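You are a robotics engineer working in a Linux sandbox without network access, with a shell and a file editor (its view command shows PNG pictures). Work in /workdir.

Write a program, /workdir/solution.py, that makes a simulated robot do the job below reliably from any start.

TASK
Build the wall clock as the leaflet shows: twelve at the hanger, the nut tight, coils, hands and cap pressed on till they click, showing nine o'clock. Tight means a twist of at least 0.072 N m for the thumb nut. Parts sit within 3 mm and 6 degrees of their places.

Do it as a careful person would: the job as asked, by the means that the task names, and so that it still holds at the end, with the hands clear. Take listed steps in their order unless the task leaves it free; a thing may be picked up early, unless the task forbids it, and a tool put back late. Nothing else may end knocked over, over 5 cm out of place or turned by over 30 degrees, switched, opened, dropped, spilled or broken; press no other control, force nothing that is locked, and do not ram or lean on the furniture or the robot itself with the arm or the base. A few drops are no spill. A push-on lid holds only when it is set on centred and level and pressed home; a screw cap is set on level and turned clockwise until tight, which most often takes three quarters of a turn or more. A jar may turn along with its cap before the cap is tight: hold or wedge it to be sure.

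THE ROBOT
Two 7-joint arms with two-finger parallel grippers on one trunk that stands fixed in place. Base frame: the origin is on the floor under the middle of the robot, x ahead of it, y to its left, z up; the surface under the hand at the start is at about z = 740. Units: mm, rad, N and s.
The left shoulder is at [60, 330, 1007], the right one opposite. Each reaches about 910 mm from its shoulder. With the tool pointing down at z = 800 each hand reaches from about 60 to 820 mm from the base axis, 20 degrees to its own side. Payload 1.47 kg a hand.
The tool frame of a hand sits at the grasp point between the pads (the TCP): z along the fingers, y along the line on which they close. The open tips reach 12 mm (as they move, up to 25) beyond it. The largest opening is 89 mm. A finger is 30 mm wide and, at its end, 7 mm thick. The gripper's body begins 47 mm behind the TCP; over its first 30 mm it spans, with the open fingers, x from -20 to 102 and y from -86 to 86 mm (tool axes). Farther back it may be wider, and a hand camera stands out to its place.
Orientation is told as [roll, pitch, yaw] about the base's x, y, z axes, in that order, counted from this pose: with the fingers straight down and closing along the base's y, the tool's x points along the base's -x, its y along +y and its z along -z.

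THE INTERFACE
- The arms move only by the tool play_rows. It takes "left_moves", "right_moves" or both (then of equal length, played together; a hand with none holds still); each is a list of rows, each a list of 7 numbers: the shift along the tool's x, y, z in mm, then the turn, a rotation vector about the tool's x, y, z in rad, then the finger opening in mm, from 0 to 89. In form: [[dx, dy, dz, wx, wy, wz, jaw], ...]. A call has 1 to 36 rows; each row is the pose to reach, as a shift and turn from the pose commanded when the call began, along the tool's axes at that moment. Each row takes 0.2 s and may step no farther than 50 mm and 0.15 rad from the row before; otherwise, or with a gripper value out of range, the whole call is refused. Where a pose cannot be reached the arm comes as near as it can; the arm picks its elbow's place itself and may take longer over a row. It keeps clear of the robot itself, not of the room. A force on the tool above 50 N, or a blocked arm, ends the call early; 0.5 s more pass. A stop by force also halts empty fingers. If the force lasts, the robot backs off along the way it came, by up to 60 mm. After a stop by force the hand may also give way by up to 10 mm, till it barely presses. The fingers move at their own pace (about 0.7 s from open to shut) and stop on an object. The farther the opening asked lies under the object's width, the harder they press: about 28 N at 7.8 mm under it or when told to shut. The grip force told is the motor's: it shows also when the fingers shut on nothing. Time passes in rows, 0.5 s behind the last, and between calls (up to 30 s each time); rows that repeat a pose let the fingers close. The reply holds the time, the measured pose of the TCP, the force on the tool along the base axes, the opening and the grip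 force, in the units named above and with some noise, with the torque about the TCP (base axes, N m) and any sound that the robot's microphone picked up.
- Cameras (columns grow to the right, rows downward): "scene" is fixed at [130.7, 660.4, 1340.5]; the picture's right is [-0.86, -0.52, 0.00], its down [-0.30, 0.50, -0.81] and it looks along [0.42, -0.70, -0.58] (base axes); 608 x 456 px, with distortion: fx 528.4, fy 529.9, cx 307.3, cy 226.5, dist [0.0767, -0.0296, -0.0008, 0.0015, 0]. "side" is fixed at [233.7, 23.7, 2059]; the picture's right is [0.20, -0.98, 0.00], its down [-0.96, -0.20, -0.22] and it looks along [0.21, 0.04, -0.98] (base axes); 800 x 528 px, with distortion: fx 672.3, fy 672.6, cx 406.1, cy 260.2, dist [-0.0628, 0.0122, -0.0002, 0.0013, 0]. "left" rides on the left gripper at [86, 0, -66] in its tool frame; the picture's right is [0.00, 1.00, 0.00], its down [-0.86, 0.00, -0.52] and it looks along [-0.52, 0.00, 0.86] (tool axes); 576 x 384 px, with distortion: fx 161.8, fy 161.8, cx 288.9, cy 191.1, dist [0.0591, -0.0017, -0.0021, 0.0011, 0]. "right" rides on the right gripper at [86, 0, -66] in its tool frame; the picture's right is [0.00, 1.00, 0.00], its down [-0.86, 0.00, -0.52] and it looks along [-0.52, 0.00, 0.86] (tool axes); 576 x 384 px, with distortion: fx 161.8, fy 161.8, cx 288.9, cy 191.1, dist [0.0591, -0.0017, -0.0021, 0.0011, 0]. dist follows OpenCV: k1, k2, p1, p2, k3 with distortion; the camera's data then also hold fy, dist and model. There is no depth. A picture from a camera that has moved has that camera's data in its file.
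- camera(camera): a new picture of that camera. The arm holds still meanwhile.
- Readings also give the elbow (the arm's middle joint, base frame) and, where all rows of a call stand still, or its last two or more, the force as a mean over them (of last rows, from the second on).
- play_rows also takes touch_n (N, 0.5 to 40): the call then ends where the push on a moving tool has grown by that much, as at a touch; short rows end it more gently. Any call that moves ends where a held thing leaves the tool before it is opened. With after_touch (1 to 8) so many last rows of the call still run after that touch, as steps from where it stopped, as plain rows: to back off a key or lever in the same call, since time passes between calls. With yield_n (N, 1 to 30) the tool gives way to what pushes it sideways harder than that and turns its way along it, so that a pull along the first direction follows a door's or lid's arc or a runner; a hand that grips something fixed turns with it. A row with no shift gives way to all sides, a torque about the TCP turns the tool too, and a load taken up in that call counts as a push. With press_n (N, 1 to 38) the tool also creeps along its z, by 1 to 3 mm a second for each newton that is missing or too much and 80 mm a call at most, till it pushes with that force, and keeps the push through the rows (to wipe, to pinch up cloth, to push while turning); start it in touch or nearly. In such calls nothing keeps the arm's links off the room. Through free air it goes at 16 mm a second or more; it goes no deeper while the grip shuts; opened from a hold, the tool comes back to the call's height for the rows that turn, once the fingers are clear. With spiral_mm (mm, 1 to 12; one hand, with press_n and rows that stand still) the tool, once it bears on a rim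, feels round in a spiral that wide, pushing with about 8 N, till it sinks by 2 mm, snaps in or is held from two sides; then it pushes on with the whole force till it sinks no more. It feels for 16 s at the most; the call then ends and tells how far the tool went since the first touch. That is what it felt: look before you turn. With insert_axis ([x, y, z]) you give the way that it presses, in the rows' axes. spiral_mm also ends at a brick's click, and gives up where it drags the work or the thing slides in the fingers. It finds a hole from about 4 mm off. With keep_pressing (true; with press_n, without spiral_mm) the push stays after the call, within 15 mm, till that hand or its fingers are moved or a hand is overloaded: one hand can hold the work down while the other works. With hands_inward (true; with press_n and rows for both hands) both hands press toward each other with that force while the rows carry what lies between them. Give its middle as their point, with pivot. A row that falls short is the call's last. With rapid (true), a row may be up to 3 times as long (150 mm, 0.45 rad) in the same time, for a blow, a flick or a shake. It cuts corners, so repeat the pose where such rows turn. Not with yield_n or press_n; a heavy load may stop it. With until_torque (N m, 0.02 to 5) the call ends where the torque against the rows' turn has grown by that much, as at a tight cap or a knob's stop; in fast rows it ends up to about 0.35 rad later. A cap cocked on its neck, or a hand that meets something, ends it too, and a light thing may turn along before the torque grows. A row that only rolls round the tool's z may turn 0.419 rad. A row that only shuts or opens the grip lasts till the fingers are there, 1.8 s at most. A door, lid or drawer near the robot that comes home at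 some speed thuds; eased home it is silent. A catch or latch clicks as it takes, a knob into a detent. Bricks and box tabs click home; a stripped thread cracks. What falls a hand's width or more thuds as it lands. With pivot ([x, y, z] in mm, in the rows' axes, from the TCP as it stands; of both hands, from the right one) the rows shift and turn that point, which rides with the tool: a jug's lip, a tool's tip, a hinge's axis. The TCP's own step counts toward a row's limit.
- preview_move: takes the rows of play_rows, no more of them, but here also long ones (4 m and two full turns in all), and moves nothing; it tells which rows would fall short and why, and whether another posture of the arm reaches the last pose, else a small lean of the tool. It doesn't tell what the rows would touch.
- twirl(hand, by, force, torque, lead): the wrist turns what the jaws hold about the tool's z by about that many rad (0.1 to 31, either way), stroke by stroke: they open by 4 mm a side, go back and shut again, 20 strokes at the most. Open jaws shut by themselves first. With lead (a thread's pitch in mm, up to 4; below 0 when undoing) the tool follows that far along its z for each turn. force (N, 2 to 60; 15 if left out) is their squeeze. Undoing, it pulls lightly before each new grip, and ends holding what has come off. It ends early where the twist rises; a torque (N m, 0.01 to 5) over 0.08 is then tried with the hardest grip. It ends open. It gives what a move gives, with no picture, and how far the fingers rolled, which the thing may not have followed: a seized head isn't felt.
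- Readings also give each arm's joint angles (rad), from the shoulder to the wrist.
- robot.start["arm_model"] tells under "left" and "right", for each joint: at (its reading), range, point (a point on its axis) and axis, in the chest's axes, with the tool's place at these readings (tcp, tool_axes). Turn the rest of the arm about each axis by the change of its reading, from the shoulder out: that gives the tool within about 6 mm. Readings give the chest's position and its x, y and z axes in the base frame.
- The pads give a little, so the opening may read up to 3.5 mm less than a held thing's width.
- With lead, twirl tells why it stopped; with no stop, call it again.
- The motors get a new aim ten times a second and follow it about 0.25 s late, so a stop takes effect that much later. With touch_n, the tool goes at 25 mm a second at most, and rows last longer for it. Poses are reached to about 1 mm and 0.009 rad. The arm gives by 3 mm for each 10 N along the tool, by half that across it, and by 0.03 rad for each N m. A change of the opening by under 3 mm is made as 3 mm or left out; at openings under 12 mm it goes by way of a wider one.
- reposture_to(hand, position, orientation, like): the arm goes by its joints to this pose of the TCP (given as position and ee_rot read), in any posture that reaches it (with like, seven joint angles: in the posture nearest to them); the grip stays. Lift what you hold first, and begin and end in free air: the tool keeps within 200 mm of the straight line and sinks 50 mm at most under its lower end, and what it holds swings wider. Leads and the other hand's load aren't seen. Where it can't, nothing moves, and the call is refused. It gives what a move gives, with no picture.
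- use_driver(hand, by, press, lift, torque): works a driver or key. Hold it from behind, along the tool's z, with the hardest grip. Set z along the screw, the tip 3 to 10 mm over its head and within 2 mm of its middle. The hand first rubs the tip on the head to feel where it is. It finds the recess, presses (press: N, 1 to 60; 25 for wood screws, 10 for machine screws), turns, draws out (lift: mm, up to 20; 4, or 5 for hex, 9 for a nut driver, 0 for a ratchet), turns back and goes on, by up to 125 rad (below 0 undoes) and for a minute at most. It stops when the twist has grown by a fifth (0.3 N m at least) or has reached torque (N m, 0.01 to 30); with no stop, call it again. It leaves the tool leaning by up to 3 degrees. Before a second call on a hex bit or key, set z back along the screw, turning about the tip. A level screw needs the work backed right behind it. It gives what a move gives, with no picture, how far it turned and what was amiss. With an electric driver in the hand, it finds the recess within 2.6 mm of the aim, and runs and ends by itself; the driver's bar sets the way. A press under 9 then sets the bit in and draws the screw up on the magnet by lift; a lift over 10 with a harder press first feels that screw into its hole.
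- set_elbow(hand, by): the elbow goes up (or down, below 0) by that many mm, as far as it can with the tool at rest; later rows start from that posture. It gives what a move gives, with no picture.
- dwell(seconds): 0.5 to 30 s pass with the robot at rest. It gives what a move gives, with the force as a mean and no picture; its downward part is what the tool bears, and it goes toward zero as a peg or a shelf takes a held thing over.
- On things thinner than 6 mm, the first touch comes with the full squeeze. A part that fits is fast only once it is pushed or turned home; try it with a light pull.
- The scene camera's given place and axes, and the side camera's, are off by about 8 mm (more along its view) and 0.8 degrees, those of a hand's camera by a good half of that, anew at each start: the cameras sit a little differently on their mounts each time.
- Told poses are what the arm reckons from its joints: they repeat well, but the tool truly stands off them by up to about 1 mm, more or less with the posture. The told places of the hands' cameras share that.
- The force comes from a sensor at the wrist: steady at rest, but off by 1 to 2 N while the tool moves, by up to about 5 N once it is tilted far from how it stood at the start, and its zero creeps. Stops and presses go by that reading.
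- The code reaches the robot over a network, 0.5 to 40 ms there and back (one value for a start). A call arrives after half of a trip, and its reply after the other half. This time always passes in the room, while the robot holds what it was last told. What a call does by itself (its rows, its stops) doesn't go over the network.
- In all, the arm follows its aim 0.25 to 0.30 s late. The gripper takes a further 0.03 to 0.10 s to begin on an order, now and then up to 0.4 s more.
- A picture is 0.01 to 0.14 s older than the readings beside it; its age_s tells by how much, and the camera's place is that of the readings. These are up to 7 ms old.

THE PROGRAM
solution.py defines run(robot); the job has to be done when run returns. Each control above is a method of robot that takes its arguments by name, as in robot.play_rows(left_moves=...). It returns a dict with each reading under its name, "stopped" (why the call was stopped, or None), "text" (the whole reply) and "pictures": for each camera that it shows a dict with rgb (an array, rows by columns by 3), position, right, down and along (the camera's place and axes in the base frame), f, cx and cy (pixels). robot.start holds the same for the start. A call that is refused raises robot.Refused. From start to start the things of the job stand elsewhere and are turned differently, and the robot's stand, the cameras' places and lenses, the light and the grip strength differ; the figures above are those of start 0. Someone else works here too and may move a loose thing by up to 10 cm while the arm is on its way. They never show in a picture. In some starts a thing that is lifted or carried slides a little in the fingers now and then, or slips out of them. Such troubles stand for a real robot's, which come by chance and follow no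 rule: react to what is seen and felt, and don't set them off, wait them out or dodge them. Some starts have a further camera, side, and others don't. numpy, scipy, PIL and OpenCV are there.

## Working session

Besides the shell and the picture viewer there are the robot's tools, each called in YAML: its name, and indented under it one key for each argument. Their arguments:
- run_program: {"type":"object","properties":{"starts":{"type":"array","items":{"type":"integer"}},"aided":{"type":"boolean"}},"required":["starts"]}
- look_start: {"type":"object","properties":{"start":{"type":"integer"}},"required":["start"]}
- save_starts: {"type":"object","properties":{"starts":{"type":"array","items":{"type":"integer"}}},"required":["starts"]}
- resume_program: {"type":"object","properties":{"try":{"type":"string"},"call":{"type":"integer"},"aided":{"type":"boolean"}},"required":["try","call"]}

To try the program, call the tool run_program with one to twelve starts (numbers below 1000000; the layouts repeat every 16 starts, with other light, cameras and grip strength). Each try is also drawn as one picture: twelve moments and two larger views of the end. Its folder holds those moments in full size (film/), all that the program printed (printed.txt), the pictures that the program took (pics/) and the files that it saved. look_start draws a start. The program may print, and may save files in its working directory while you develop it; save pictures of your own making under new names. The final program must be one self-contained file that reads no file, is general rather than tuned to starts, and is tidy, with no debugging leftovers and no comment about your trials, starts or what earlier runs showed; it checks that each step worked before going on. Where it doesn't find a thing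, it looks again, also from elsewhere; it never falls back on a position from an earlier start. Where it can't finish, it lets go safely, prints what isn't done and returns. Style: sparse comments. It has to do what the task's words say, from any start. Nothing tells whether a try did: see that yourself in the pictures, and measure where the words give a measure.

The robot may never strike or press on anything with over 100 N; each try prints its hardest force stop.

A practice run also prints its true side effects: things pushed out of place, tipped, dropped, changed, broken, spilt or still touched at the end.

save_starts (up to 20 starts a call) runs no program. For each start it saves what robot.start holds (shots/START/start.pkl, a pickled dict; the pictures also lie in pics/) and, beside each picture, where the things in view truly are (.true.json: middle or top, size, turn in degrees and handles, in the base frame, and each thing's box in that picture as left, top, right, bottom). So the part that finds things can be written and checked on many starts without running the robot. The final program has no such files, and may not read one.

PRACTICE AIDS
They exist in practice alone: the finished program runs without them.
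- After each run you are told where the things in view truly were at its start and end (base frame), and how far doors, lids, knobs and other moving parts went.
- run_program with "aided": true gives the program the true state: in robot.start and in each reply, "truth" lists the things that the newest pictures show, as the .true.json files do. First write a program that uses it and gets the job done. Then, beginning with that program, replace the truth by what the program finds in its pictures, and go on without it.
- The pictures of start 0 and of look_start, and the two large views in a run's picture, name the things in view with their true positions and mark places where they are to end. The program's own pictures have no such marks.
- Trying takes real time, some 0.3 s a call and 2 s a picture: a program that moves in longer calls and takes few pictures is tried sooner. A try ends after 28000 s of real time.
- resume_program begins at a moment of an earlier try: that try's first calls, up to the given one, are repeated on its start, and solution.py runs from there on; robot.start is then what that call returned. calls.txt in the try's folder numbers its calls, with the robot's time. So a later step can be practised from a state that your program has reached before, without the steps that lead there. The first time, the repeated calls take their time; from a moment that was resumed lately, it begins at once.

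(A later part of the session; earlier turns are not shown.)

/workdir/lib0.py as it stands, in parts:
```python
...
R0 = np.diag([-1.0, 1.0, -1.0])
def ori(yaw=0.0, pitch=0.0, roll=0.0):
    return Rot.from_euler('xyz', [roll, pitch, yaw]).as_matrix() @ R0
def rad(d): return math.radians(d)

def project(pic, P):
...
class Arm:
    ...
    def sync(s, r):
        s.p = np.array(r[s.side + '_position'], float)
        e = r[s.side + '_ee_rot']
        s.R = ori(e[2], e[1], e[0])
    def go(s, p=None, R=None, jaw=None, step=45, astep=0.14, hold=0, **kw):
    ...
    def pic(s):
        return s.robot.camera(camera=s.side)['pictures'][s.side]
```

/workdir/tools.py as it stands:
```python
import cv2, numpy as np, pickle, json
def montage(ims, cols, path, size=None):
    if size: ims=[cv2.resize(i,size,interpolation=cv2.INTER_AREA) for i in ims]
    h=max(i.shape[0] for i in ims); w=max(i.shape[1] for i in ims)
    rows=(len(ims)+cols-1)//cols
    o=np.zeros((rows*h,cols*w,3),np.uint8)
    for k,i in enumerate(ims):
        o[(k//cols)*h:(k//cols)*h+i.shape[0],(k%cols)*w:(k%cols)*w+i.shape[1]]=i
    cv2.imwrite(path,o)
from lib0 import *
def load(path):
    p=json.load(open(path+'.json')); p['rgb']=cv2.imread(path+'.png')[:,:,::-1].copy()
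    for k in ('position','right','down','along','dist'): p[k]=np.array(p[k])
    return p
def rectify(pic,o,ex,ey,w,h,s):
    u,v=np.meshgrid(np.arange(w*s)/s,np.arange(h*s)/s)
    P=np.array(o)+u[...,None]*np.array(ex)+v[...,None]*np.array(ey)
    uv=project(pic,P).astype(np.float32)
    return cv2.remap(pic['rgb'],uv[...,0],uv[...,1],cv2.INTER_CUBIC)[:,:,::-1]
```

View /workdir/v/a.png

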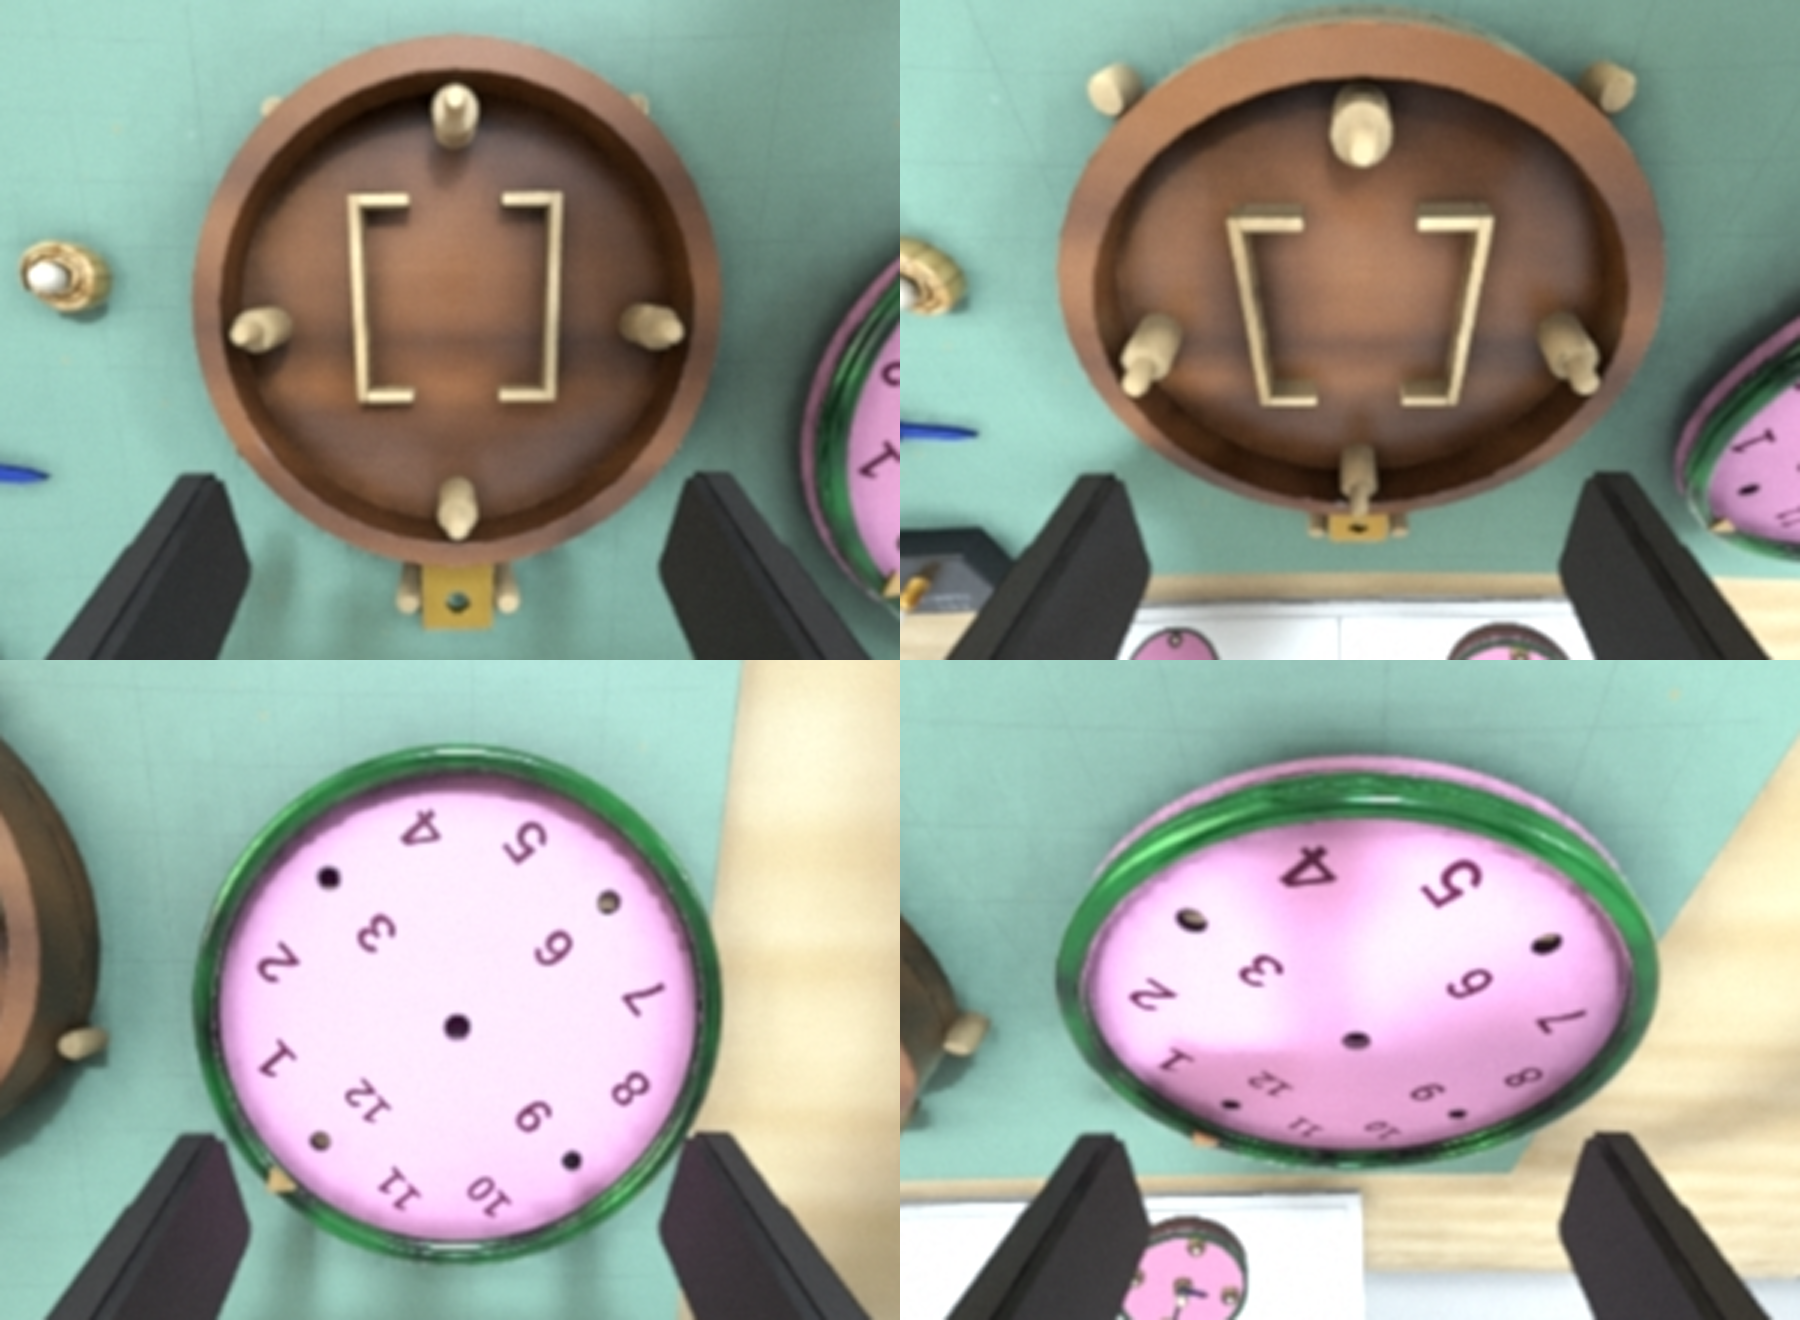

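View /workdir/v/b.png

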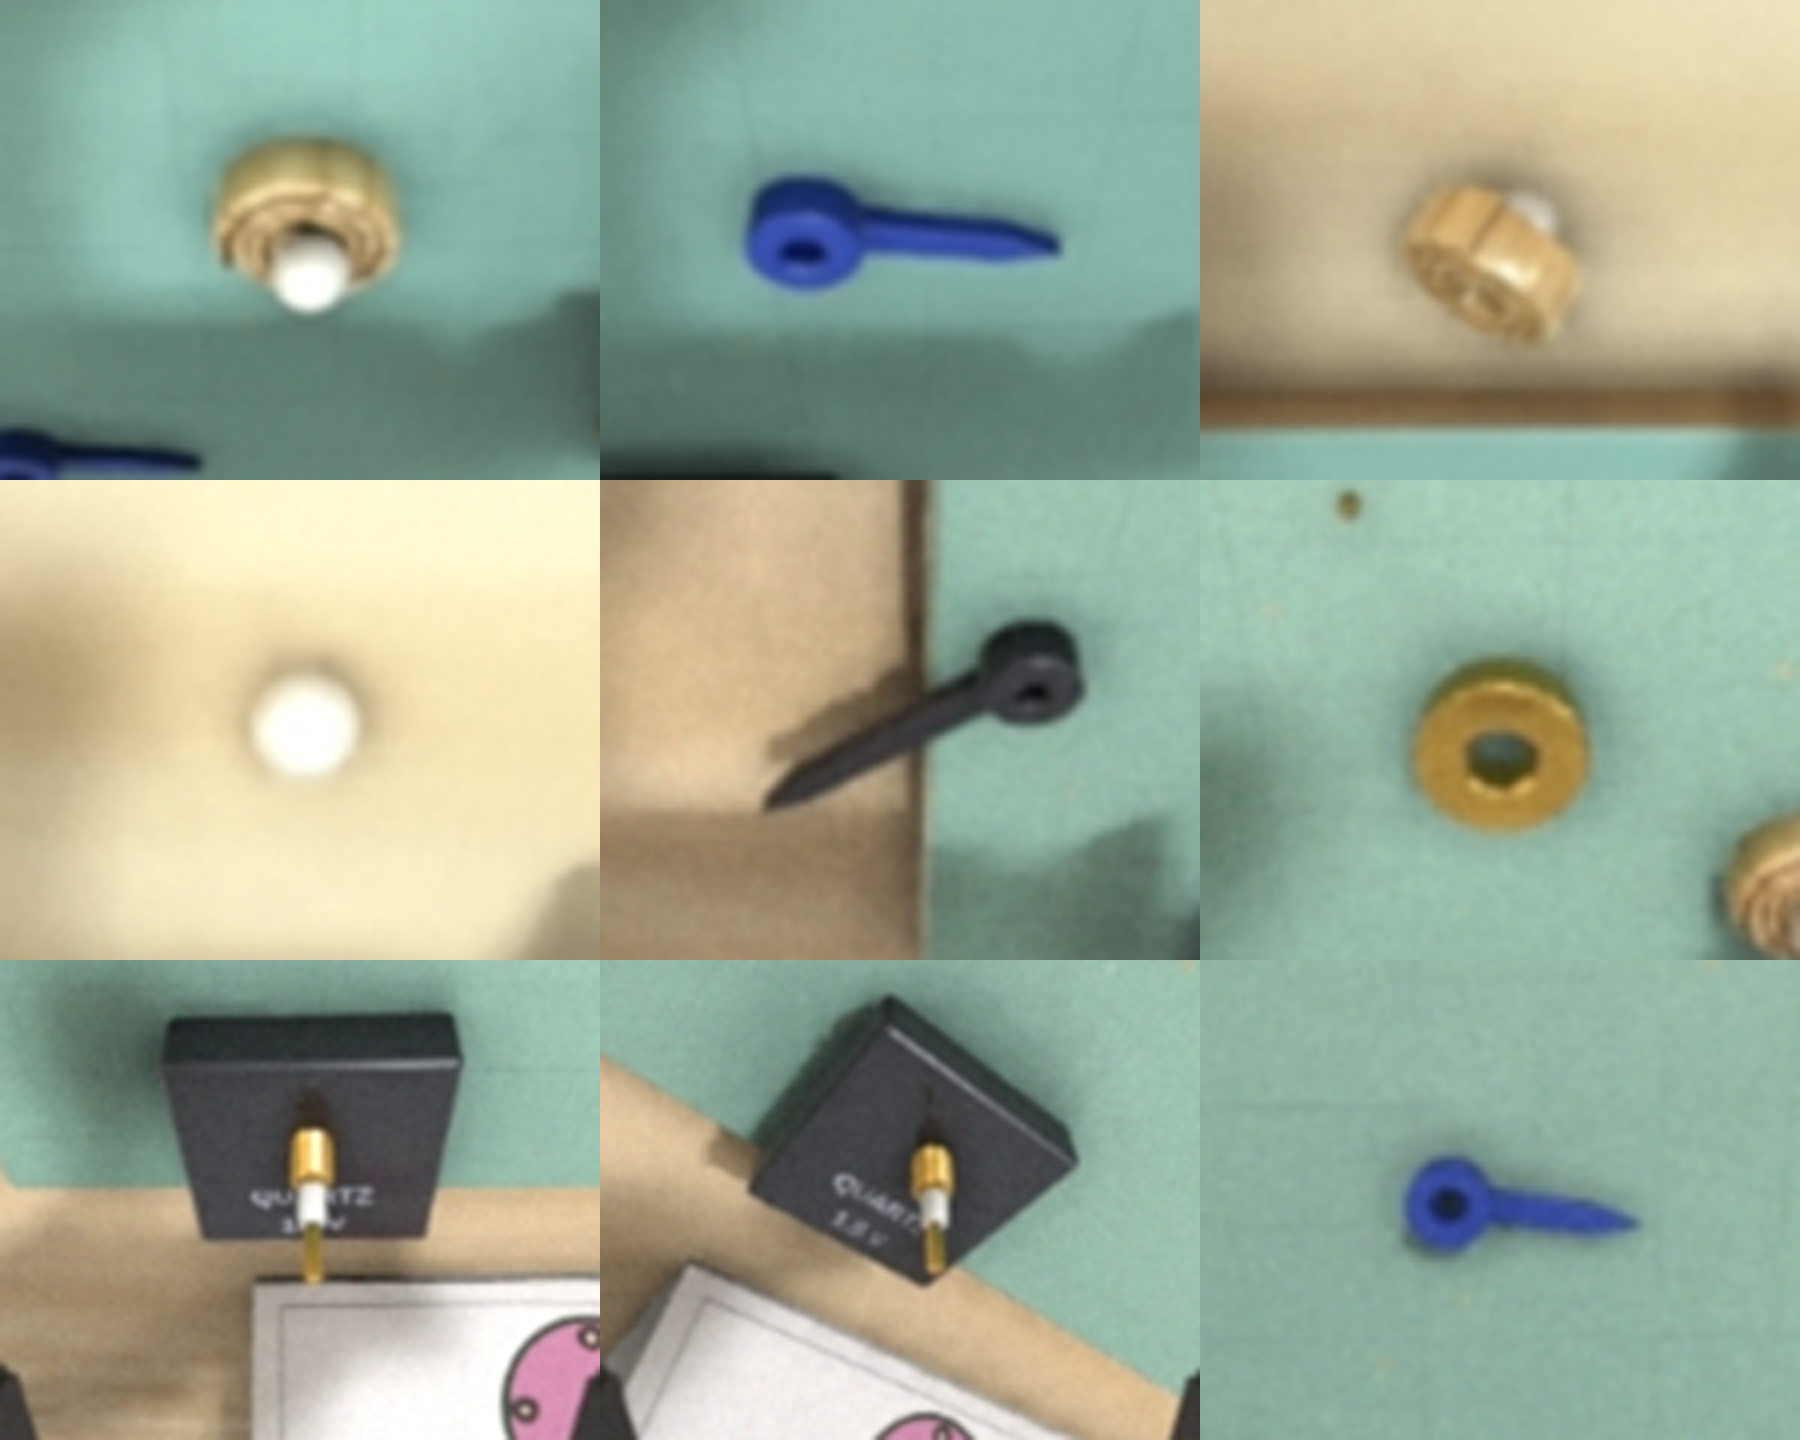

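```bash
cd /workdir; pip list 2>/dev/null | head -40; which gcc cc; python3 -c "
from tools import *
for s in (0,3,11):
    d=pickle.load(open(f'shots/{s}/start.pkl','rb'))
    ims=[]
    p=d['pictures']['side']
    im=rectify(p,[1300,1000,740],[0,-1,0],[-1,0,0],1900,1300,0.4) if 0 else None
    u,v=np.meshgrid(np.arange(0,1900,2.5),np.arange(0,1300,2.5))
    P=np.stack([1300-v,1000-u,740+0*u],-1)
    uv=project(p,P).astype(np.float32)
    im=cv2.remap(p['rgb'],uv[...,0],uv[...,1],cv2.INTER_CUBIC)[:,:,::-1].copy()
    for y in range(-800,1000,200):
        cv2.line(im,(int((1000-y)/2.5),0),(int((1000-y)/2.5),520),(0,0,255),1); cv2.putText(im,str(y),(int((1000-y)/2.5),12),0,0.4,(0,255,255))
    for x in range(0,1300,200):
        cv2.line(im,(0,int((1300-x)/2.5)),(760,int((1300-x)/2.5)),(0,0,255),1); cv2.putText(im,str(x),(0,int((1300-x)/2.5)),0,0.4,(0,255,255))
    cv2.imwrite(f'v/s{s}.png',im)
montage([cv2.imread(f'v/s{s}.png') for s in (0,3,11)]+[cv2.imread('shots/0/pics/000_right.png')],2,'v/a.png')
"
```

```text
which: no gcc in (/usr/local/sbin:/usr/local/bin:/usr/sbin:/usr/bin:/sbin:/bin)
which: no cc in (/usr/local/sbin:/usr/local/bin:/usr/sbin:/usr/bin:/sbin:/bin)
```

View /workdir/v/a.png

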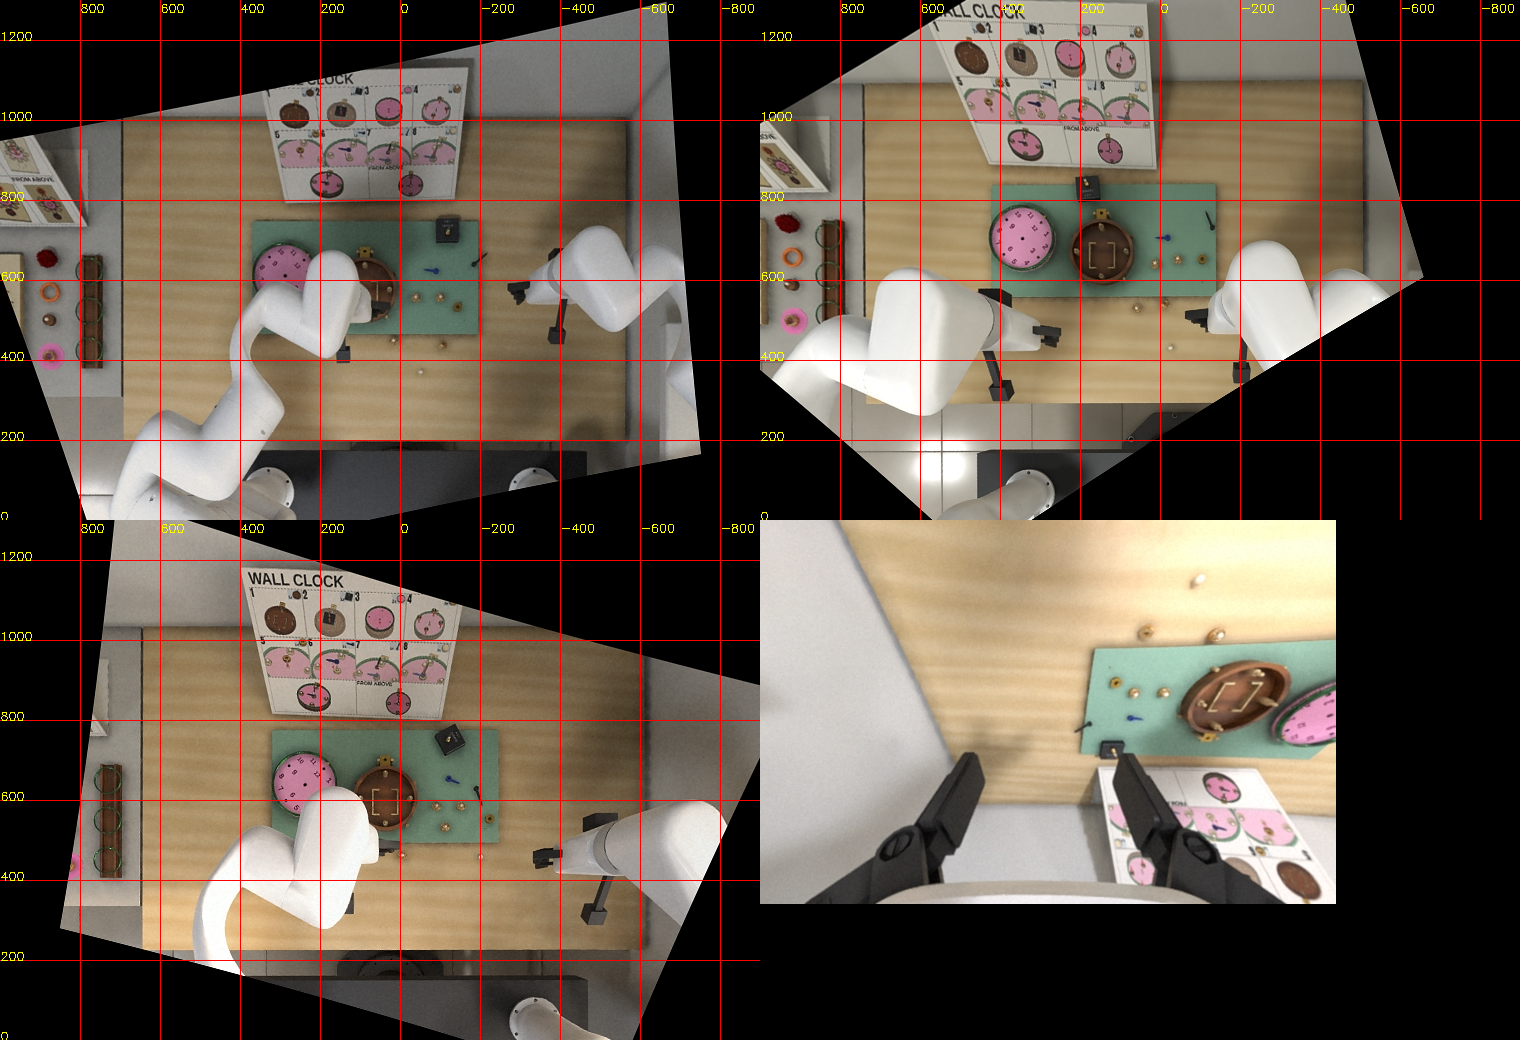

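```bash
cd /workdir; python3 -c "
import importlib
for m in ('torch','sklearn','numba','matplotlib','skimage','mujoco','pyflakes'):
    try: importlib.import_module(m); print(m,'yes')
    except Exception as e: print(m,'no')
"
cat > kin.py <<'E'
from lib0 import *
def turn(axis, a):
    x, y, z = axis
    K = np.array([[0, -z, y], [z, 0, -x], [-y, x, 0]])
    return np.eye(3) + math.sin(a) * K + (1 - math.cos(a)) * K @ K
class Chain:
    def __init__(s, start, side):
        m = start['arm_model'][side]
        C, o = np.array(start['chest axes']).T, np.array(start['chest position'])
        s.at, s.range = np.array(m['at']), np.array(m['range'])
        s.points = np.array(m['point'] + [m['tcp']]) @ C.T + o
        s.axes = np.array(m['axis']) @ C.T
        s.axes /= np.linalg.norm(s.axes, axis=1, keepdims=True)
        s.tool = Rot.from_matrix(C @ np.array(m['tool_axes']).T).as_matrix()
    def forward(s, q):
        R, pts, axes = np.eye(3), [s.points[0]], []
        for i in range(7):
            axes.append(R @ s.axes[i])
            R = R @ turn(s.axes[i], q[i] - s.at[i])
            pts.append(pts[-1] + R @ (s.points[i + 1] - s.points[i]))
        return np.array(pts), np.array(axes), R @ s.tool
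    def solve(s, p, R, q, twist=0.0):
        q = np.array(q, float)
        for _ in range(60):
            pts, axes, T = s.forward(q)
            e = np.r_[(p - pts[7]) / 300, Rot.from_matrix(R @ T.T).as_rotvec(), twist - q[2]]
            if np.abs(e).max() < 3e-4: return q
            J = np.vstack([np.cross(axes, pts[7] - pts[:7]).T / 300, axes.T, np.eye(7)[2]])
            dq = np.linalg.solve(J.T @ J + 1e-4 * np.eye(7), J.T @ e)
            q += dq * min(1, 0.4 / np.abs(dq).max())
        return None
E
python3 -c "
from kin import *
import pickle
np.set_printoptions(precision=2,suppress=True)
d=pickle.load(open('shots/0/start.pkl','rb'))
for side,q in (('left',[-0.131, 1.513, 1.611, 1.681, -1.508, 1.607, -1.585]),('right',[2.384, -0.977, -1.957, 1.909, -1.417, 0.876, -2.037])):
    c=Chain(d,side); print(c.forward(q)[0][[3,4,7]])
    for q in ([0,0.3,0,1.8,0,1.0,0],[0,0,0,0,0,0,0]):
        print(c.forward(q)[0], c.forward(q)[2])
for s in range(16):
    d=pickle.load(open(f'shots/{s}/start.pkl','rb')); print(d['left_joint angles'],d['right_joint angles'],d['right_elbow'])
"
```

```text
torch no
sklearn no
numba no
matplotlib no
skimage no
mujoco yes
pyflakes no
[[ 356.48  316.44 1026.17]
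 [ 440.35  -24.21 1042.45]
 [ 441.5   -99.51  795.43]]
[[  59.77  330.12 1007.1 ]
 [  59.77  330.12 1007.1 ]
 [ 146.36  330.17 1286.98]
 [ 196.51  330.13 1271.47]
 [ 531.33  330.26 1165.46]
 [ 531.33  330.26 1165.46]
 [ 611.27  330.27 1071.68]
 [ 617.52  330.26  922.01]] [[ 1.    0.    0.04]
 [ 0.   -1.    0.  ]
 [ 0.04 -0.   -1.  ]]
[[  59.77  330.12 1007.1 ]
 [  59.77  330.12 1007.1 ]
 [  59.78  330.14 1300.07]
 [ 112.28  330.1  1300.08]
 [  34.76  330.11 1642.61]
 [  34.76  330.11 1642.61]
 [ -41.21  330.08 1739.63]
 [ -41.23  330.08 1889.43]] [[-1.  0.  0.]
 [-0. -1.  0.]
 [ 0.  0.  1.]]
[[ 277.92 -468.92 1154.69]
 [ 528.95 -261.46 1023.07]
 [ 645.36 -192.71  803.05]]
[[  60.03 -329.88 1007.1 ]
 [  60.03 -329.88 1007.1 ]
 [ 146.64 -329.86 1287.  ]
 [ 196.73 -329.83 1271.49]
 [ 531.58 -329.7  1165.43]
 [ 531.58 -329.7  1165.43]
 [ 611.46 -329.67 1071.64]
 [ 617.61 -329.64  921.97]] [[ 1.    0.    0.04]
 [ 0.   -1.    0.  ]
 [ 0.04 -0.   -1.  ]]
[[  60.03 -329.88 1007.1 ]
 [  60.03 -329.88 1007.1 ]
 [  60.06 -329.9  1300.1 ]
 [ 112.49 -329.87 1300.08]
 [  34.99 -329.87 1642.67]
 [  34.99 -329.87 1642.67]
 [ -40.92 -329.9  1739.7 ]
 [ -40.84 -329.86 1889.5 ]] [[-1.  0.  0.]
 [-0. -1.  0.]
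 [ 0.  0.  1.]]
[0.471, -0.106, 0.035, 2.032, 0.003, 1.216, -2.635] [1.716, -0.817, -1.173, 2.028, -0.738, 1.522, -2.402] [137.1, -519.8, 1222.9]
[0.688, -0.255, -0.248, 2.121, -0.065, 1.267, -2.672] [1.393, -0.59, -0.826, 2.166, -0.428, 1.417, -2.412] [74.1, -468.0, 1270.0]
[0.482, -0.079, 0.051, 1.944, 0.003, 1.274, -2.611] [1.625, -0.66, -1.098, 2.096, -0.586, 1.415, -2.412] [115.1, -488.1, 1252.8]
[0.66, -0.389, -0.284, 2.21, -0.11, 1.307, -2.717] [1.452, -0.356, -0.874, 2.063, -0.279, 1.321, -2.463] [92.0, -404.9, 1292.9]
[0.698, -0.209, -0.232, 2.077, -0.051, 1.269, -2.655] [1.426, -0.506, -0.813, 2.012, -0.361, 1.499, -2.435] [82.0, -445.2, 1280.9]
[0.667, -0.326, -0.271, 2.231, -0.091, 1.225, -2.702] [1.45, -0.469, -0.833, 1.997, -0.344, 1.478, -2.436] [87.0, -435.1, 1283.8]
[0.642, -0.389, -0.26, 2.051, -0.098, 1.47, -2.731] [1.218, -0.337, -0.904, 2.089, -0.274, 1.276, -2.716] [76.0, -406.0, 1294.1]
[1.234, -0.337, -0.824, 2.033, -0.251, 1.349, -2.644] [1.396, -0.555, -0.794, 2.053, -0.386, 1.503, -2.431] [76.0, -458.1, 1275.1]
[0.675, -0.286, -0.26, 2.204, -0.077, 1.216, -2.688] [1.44, -0.405, -0.862, 2.077, -0.305, 1.346, -2.447] [89.0, -418.0, 1290.1]
[1.377, -0.257, -0.841, 2.133, -0.204, 1.19, -2.512] [1.335, -0.677, -0.747, 2.117, -0.442, 1.559, -2.426] [58.9, -488.2, 1258.9]
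[0.66, -0.358, -0.262, 2.089, -0.093, 1.401, -2.712] [1.454, -0.321, -0.88, 2.056, -0.255, 1.302, -2.471] [93.1, -394.9, 1296.0]
[0.475, -0.11, 0.035, 1.953, 0.005, 1.299, -2.63] [1.557, -0.82, -0.963, 2.103, -0.644, 1.585, -2.372] [100.9, -524.1, 1229.1]
[0.77, -0.311, -0.131, 2.054, -0.04, 1.395, -2.489] [1.335, -0.679, -0.75, 2.126, -0.443, 1.55, -2.426] [58.9, -488.2, 1259.0]
[1.065, -0.401, -0.386, 2.046, -0.147, 1.47, -2.421] [-1.227, 0.429, 1.651, 1.932, -0.449, 1.274, -2.569] [149.0, -423.0, 1275.0]
[0.691, -0.251, -0.239, 2.009, -0.061, 1.377, -2.672] [1.375, -0.6, -0.766, 2.042, -0.403, 1.559, -2.431] [70.0, -468.9, 1269.8]
[0.405, -0.058, 0.042, 1.847, 0.002, 1.353, -2.695] [1.435, -0.45, -0.869, 2.135, -0.349, 1.325, -2.438] [87.0, -431.0, 1286.1]
```

```bash
cd /workdir; cat >> kin.py <<'E'

def euler(R):
    return [float(v) for v in Rot.from_matrix(R @ R0).as_euler('xyz')]
class Arm2(Arm):
    def __init__(s, robot, side):
        super().__init__(robot, side)
        s.chain = Chain(robot.start, side)
    def posture(s, p, R):
        c = s.chain
        d = p - 247 * R[:, 2] - c.points[0]
        az = math.atan2(d[1], d[0])
        q = np.array([az * c.axes[0][2], 0.4, 0, 1.7, 0, 1.0, 0])
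        T = c.forward(q)[2]
        best = None
        for q7 in (-2, 0, 2):
            q[6] = q7
            r = c.solve(p, R, q)
            if r is None: continue
            r = (r + np.pi) % (2 * np.pi) - np.pi
            if (r > c.range[:, 0]).all() and (r < c.range[:, 1]).all(): return r
    def jump(s, p, R):
        p = np.array(p, float)
        q = s.posture(p, R)
        r = s.robot.reposture_to(hand=s.side, position=[float(v) for v in p], orientation=euler(R), like=[float(v) for v in q])
        s.sync(r); s.last = r
        print('jump', r['t'], q.round(2), r[s.side + '_joint angles'], (s.p - p).round(1), r[s.side + '_ee_rot'], np.round(euler(R), 3), r['stopped'])
        return r
E
cat lib0.py > solution.py; tail -n +2 kin.py >> solution.py; cat >> solution.py <<'E'

def run(robot):
    L, Rr = Arm2(robot, 'left'), Arm2(robot, 'right')
    Rr.jump([400,-300,1000], ori(rad(180)))
    r=L.jump([400,300,900], ori(rad(180)))
    print(r['text'])
    for w in (89, 56, 22, 13, 0):
        r=L.go(jaw=w, hold=4); print(r['left_gripper_width'], r['left_position']); L.pic()
    L.go(jaw=89, hold=4)
    def look(A, p, yaw=0, tilt=0, d=30):
        R = ori(rad(yaw), rad(tilt))
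        cam = np.array(p, float) - d * (R @ np.array([-0.52, 0, 0.86]))
        tcp = cam - R @ np.array([86, 0, -66.0])
        A.go([A.p[0], A.p[1], max(A.p[2], 860)]); A.go([tcp[0], tcp[1], max(tcp[2], 860)], R); r = A.go(tcp)
        print(p, tcp.round(), r['t'], r[A.side+'_joint angles'], np.round(r[A.side+'_position']-tcp,1))
        A.pic()
    for c in ([593,285,765],[571,90,775]):
        for yaw,tilt,d in ((180,0,160),(110,0,160),(40,0,160),(100,20,170),(180,-20,165),(240,0,160),(300,0,160),(240,-20,165),(180,20,170),(180,0,260)):
            look(L,c,yaw,tilt,d)
    L.go([420,60,950], ori(rad(180)))
    L.go(jaw=22,hold=4)
    Rr.jump([420,-200,950], ori(rad(90), rad(-60)))
    Rr.go([420,-60,930]); Rr.pic()
    L.go(R=ori(rad(90))); Rr.pic()
    L.go(R=ori(rad(135))); Rr.pic()
E
```

```text
(no output)
```

run_program:
  starts: [0]

```text
start 0: the program ran to its end; ended at 106 s after 102 calls; force stops 0; side effects: none; picture: runs/004_start0/film.png
truly, at the start (base frame, mm): clock movement middle [706.0, -112.0, 776.0], turned 91.0 degrees; pink clock face middle [593.0, 285.0, 768.0], turned -140.0 degrees; hour coil middle [438.0, 20.0, 748.0], turned -64.0 degrees; hour coil middle [426.0, -100.0, 747.0], turned -155.0 degrees; hour coil middle [543.0, -35.0, 760.0], turned -90.0 degrees; hour coil middle [543.0, -95.0, 760.0], turned -90.0 degrees; thumb nut middle [519.0, -138.0, 756.0], turned 101.0 degrees; hour hand middle [610.0, -72.0, 755.0], turned -98.0 degrees; minute hand middle [638.0, -193.0, 755.0], turned -141.0 degrees; pearl cap middle [361.0, -47.0, 746.0], turned -148.0 degrees; clock case middle [571.0, 90.0, 769.0], turned -90.0 degrees; green work board middle [593.0, 90.0, 757.0], turned -90.0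 degrees
truly, at the end (base frame, mm): clock movement middle [706.0, -112.0, 776.0], turned 91.0 degrees; pink clock face middle [593.0, 285.0, 768.0], turned -140.0 degrees; hour coil middle [438.0, 20.0, 748.0], turned -64.0 degrees; hour coil middle [426.0, -100.0, 747.0], turned -155.0 degrees; hour coil middle [543.0, -35.0, 760.0], turned -90.0 degrees; hour coil middle [543.0, -95.0, 760.0], turned -90.0 degrees; thumb nut middle [519.0, -138.0, 756.0], turned 101.0 degrees; hour hand middle [610.0, -72.0, 755.0], turned -98.0 degrees; minute hand middle [638.0, -193.0, 755.0], turned -141.0 degrees; pearl cap middle [361.0, -47.0, 746.0], turned -148.0 degrees; clock case middle [571.0, 90.0, 769.0], turned -90.0 degrees; green work board middle [593.0, 90.0, 757.0], turned -90.0 degrees
93.0]
chest position: [-0.1, 0.1, 1007.1]
chest axes: [[1.0, 0.0, 0.0], [0.0, 1.0, 0.0], [0.0, 0.0, 1.0]]
88.9 [400.2, 299.7, 900.5]
55.9 [400.2, 299.7, 900.5]
22.1 [400.2, 299.7, 900.5]
12.7 [400.2, 299.7, 900.5]
0.0 [400.2, 299.7, 900.5]
[593, 285, 765] [590. 285. 837.] 22.1 [0.077, 0.365, 0.009, 1.96, -0.014, 0.817, 0.096] [0.1 1.2 0.8]
[593, 285, 765] [592. 288. 837.] 26.1 [-0.082, 0.374, 0.173, 1.955, -0.093, 0.817, -1.077] [0.5 1.7 0. ]
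[593, 285, 765] [595. 287. 837.] 30.2 [-0.239, 0.398, 0.347, 1.943, -0.187, 0.829, -2.229] [-0.2  1.2  0.5]
[593, 285, 765] [589. 310. 841.] 33.9 [-0.363, 0.351, 0.309, 2.026, 0.344, 0.768, -1.714] [-0.3  1.2 -0.2]
[593, 285, 765] [619. 285. 836.] 38.4 [0.073, 0.735, -0.005, 1.333, 0.024, 1.422, 0.066] [-0.2  0.7 -0.5]
[593, 285, 765] [592. 283. 837.] 42.2 [0.253, 0.375, -0.18, 1.953, 0.087, 0.819, 1.079] [0.5 1.4 0.3]
[593, 285, 765] [594. 283. 837.] 46.0 [0.386, 0.396, -0.323, 1.941, 0.166, 0.829, 2.07] [-0.2  1.   0.3]
[593, 285, 765] [606. 307. 836.] 49.7 [0.017, 0.543, -0.105, 1.674, 0.372, 1.152, 0.78] [0.8 1.2 0.8]
[593, 285, 765] [568. 285. 841.] 53.9 [0.147, 0.161, -0.063, 2.386, -0.105, 0.248, 0.188] [0.7 1.2 0.3]
[593, 285, 765] [642. 285. 923.] 56.8 [0.106, 0.415, -0.035, 1.621, 0.01, 1.101, 0.072] [-0.2  0.7 -0.2]
[571, 90, 775] [568.  90. 847.] 59.9 [0.382, 0.44, 0.065, 1.819, -0.044, 0.883, 0.471] [ 0.7  1.5 -1. ]
[571, 90, 775] [570.  93. 847.] 63.9 [0.209, 0.456, 0.258, 1.81, -0.154, 0.895, -0.677] [ 0.8  0.9 -0.4]
[571, 90, 775] [573.  92. 847.] 67.9 [0.035, 0.497, 0.459, 1.792, -0.279, 0.918, -1.824] [ 0.8  1.1 -1.2]
[571, 90, 775] [567. 115. 851.] 71.6 [-0.117, 0.351, 0.457, 2.058, 0.26, 0.616, -1.29] [ 0.4  1.3 -1.4]
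[571, 90, 775] [597.  90. 846.] 76.0 [0.314, 0.82, 0.091, 1.169, 0.059, 1.478, 0.375] [ 1.1  1.  -1.1]
[571, 90, 775] [570.  88. 847.] 79.8 [0.55, 0.45, -0.12, 1.806, 0.058, 0.892, 1.457] [ 0.5  1.5 -0.8]
[571, 90, 775] [572.  88. 847.] 83.5 [0.724, 0.476, -0.325, 1.791, 0.182, 0.904, 2.416] [ 0.7  1.3 -1. ]
[571, 90, 775] [584. 112. 846.] 87.3 [0.326, 0.52, -0.061, 1.702, 0.417, 1.049, 1.089] [ 0.7  1.6 -1.4]
[571, 90, 775] [546.  90. 851.] 91.2 [0.592, 0.239, -0.113, 2.215, -0.361, 0.401, 0.801] [ 0.7  1.4 -1. ]
[571, 90, 775] [620.  90. 933.] 94.1 [0.417, 0.506, -0.016, 1.457, 0.0, 1.18, 0.407] [ 0.7  0.9 -1. ]
jump 100.0 [-0.19 -0.14 -0.    2.49  1.07  1.33  0.8 ] [-0.154, -0.133, -0.033, 2.484, 1.065, 1.33, 0.803] [0.3 0.  0.1] [-0.002, -1.049, 1.576] [ 0.    -1.047  1.571] None
```

```bash
cd /workdir; cat runs/004_start0/printed.txt | cut -c1-250;  ls runs/004_start0/pics | grep png | tr '\n' ' '
```

```text
jump 3.6 [ 0.09 -0.46  0.    2.38 -0.    1.22  0.09] [0.089, -0.457, 0.0, 2.382, 0.0, 1.218, 0.086] [ 0.1  0.1 -0.4] [0.0, -0.002, -3.14] [0.    0.    3.142] None
jump 7.4 [ 0.09 -0.35  0.    2.59  0.    0.9   0.09] [0.082, -0.347, 0.003, 2.592, 0.009, 0.897, 0.075] [ 0.1 -0.1  0.4] [0.005, -0.002, 3.138] [0.    0.    3.142] None
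t: 7.4
left_position: [400.1, 299.9, 900.4]
left_ee_rot: [0.005, -0.002, 3.138]
left_force: [0.1, 0.1, -0.1]
left_ft_torque: [-0.01, 0.02, 0.01]
left_gripper_width: 88.9
left_gripper_force: 0.1
left_joint angles: [0.082, -0.347, 0.003, 2.592, 0.009, 0.897, 0.075]
left_elbow: [10.1, 334.2, 1299.9]
right_position: [400.1, -299.9, 999.7]
right_ee_rot: [0.0, -0.002, -3.138]
right_force: [-0.2, 0.3, 0.0]
right_ft_torque: [-0.04, -0.04, -0.01]
right_gripper_width: 88.9
right_gripper_force: 0.0
right_joint angles: [0.089, -0.457, -0.002, 2.382, 0.0, 1.218, 0.084]
right_elbow: [-22.1, -337.1, 1293.0]
chest position: [-0.1, 0.1, 1007.1]
chest axes: [[1.0, 0.0, 0.0], [0.0, 1.0, 0.0], [0.0, 0.0, 1.0]]
88.9 [400.2, 299.7, 900.5]
55.9 [400.2, 299.7, 900.5]
22.1 [400.2, 299.7, 900.5]
12.7 [400.2, 299.7, 900.5]
0.0 [400.2, 299.7, 900.5]
[593, 285, 765] [590. 285. 837.] 22.1 [0.077, 0.365, 0.009, 1.96, -0.014, 0.817, 0.096] [0.1 1.2 0.8]
[593, 285, 765] [592. 288. 837.] 26.1 [-0.082, 0.374, 0.173, 1.955, -0.093, 0.817, -1.077] [0.5 1.7 0. ]
[593, 285, 765] [595. 287. 837.] 30.2 [-0.239, 0.398, 0.347, 1.943, -0.187, 0.829, -2.229] [-0.2  1.2  0.5]
[593, 285, 765] [589. 310. 841.] 33.9 [-0.363, 0.351, 0.309, 2.026, 0.344, 0.768, -1.714] [-0.3  1.2 -0.2]
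[593, 285, 765] [619. 285. 836.] 38.4 [0.073, 0.735, -0.005, 1.333, 0.024, 1.422, 0.066] [-0.2  0.7 -0.5]
[593, 285, 765] [592. 283. 837.] 42.2 [0.253, 0.375, -0.18, 1.953, 0.087, 0.819, 1.079] [0.5 1.4 0.3]
[593, 285, 765] [594. 283. 837.] 46.0 [0.386, 0.396, -0.323, 1.941, 0.166, 0.829, 2.07] [-0.2  1.   0.3]
[593, 285, 765] [606. 307. 836.] 49.7 [0.017, 0.543, -0.105, 1.674, 0.372, 1.152, 0.78] [0.8 1.2 0.8]
[593, 285, 765] [568. 285. 841.] 53.9 [0.147, 0.161, -0.063, 2.386, -0.105, 0.248, 0.188] [0.7 1.2 0.3]
[593, 285, 765] [642. 285. 923.] 56.8 [0.106, 0.415, -0.035, 1.621, 0.01, 1.101, 0.072] [-0.2  0.7 -0.2]
[571, 90, 775] [568.  90. 847.] 59.9 [0.382, 0.44, 0.065, 1.819, -0.044, 0.883, 0.471] [ 0.7  1.5 -1. ]
[571, 90, 775] [570.  93. 847.] 63.9 [0.209, 0.456, 0.258, 1.81, -0.154, 0.895, -0.677] [ 0.8  0.9 -0.4]
[571, 90, 775] [573.  92. 847.] 67.9 [0.035, 0.497, 0.459, 1.792, -0.279, 0.918, -1.824] [ 0.8  1.1 -1.2]
[571, 90, 775] [567. 115. 851.] 71.6 [-0.117, 0.351, 0.457, 2.058, 0.26, 0.616, -1.29] [ 0.4  1.3 -1.4]
[571, 90, 775] [597.  90. 846.] 76.0 [0.314, 0.82, 0.091, 1.169, 0.059, 1.478, 0.375] [ 1.1  1.  -1.1]
[571, 90, 775] [570.  88. 847.] 79.8 [0.55, 0.45, -0.12, 1.806, 0.058, 0.892, 1.457] [ 0.5  1.5 -0.8]
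[571, 90, 775] [572.  88. 847.] 83.5 [0.724, 0.476, -0.325, 1.791, 0.182, 0.904, 2.416] [ 0.7  1.3 -1. ]
[571, 90, 775] [584. 112. 846.] 87.3 [0.326, 0.52, -0.061, 1.702, 0.417, 1.049, 1.089] [ 0.7  1.6 -1.4]
[571, 90, 775] [546.  90. 851.] 91.2 [0.592, 0.239, -0.113, 2.215, -0.361, 0.401, 0.801] [ 0.7  1.4 -1. ]
[571, 90, 775] [620.  90. 933.] 94.1 [0.417, 0.506, -0.016, 1.457, 0.0, 1.18, 0.407] [ 0.7  0.9 -1. ]
jump 100.0 [-0.19 -0.14 -0.    2.49  1.07  1.33  0.8 ] [-0.154, -0.133, -0.033, 2.484, 1.065, 1.33, 0.803] [0.3 0.  0.1] [-0.002, -1.049, 1.576] [ 0.    -1.047  1.571] None
000_left.png 000_right.png 000_scene.png 000_side.png 005_left.png 007_left.png 010_left.png 012_left.png 014_left.png 020_left.png 025_left.png 029_left.png 034_left.png 039_left.png 043_left.png 048_left.png 053_left.png 057_left.png 062_left.png 067_left.png 071_left.png 076_left.png 081_left.png 086_left.png 090_left.png 095_left.png 099_left.png 104_left.png 109_left.png 115_right.png 117_right.png 120_right.png 
```

```bash
cd /workdir; python3 -c "
from tools import *
def crop(p,s=3,box=(138,70,438,290)):
    i=cv2.imread(p)[box[1]:box[3],box[0]:box[2]]
    return cv2.resize(i,None,fx=s,fy=s,interpolation=cv2.INTER_CUBIC)
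d='runs/004_start0/pics/'
g=lambda i:(255*(i/255.)**0.7).astype(np.uint8)
montage([g(crop(d+f'{n}_left.png',2,(138,184,438,384))) for n in ('005','010','014')]+[g(crop(d+f'{n}_right.png',3,(188,60,388,260))) for n in ('115','117','120')],3,'v/a.png')
"
```

```text
(no output)
```

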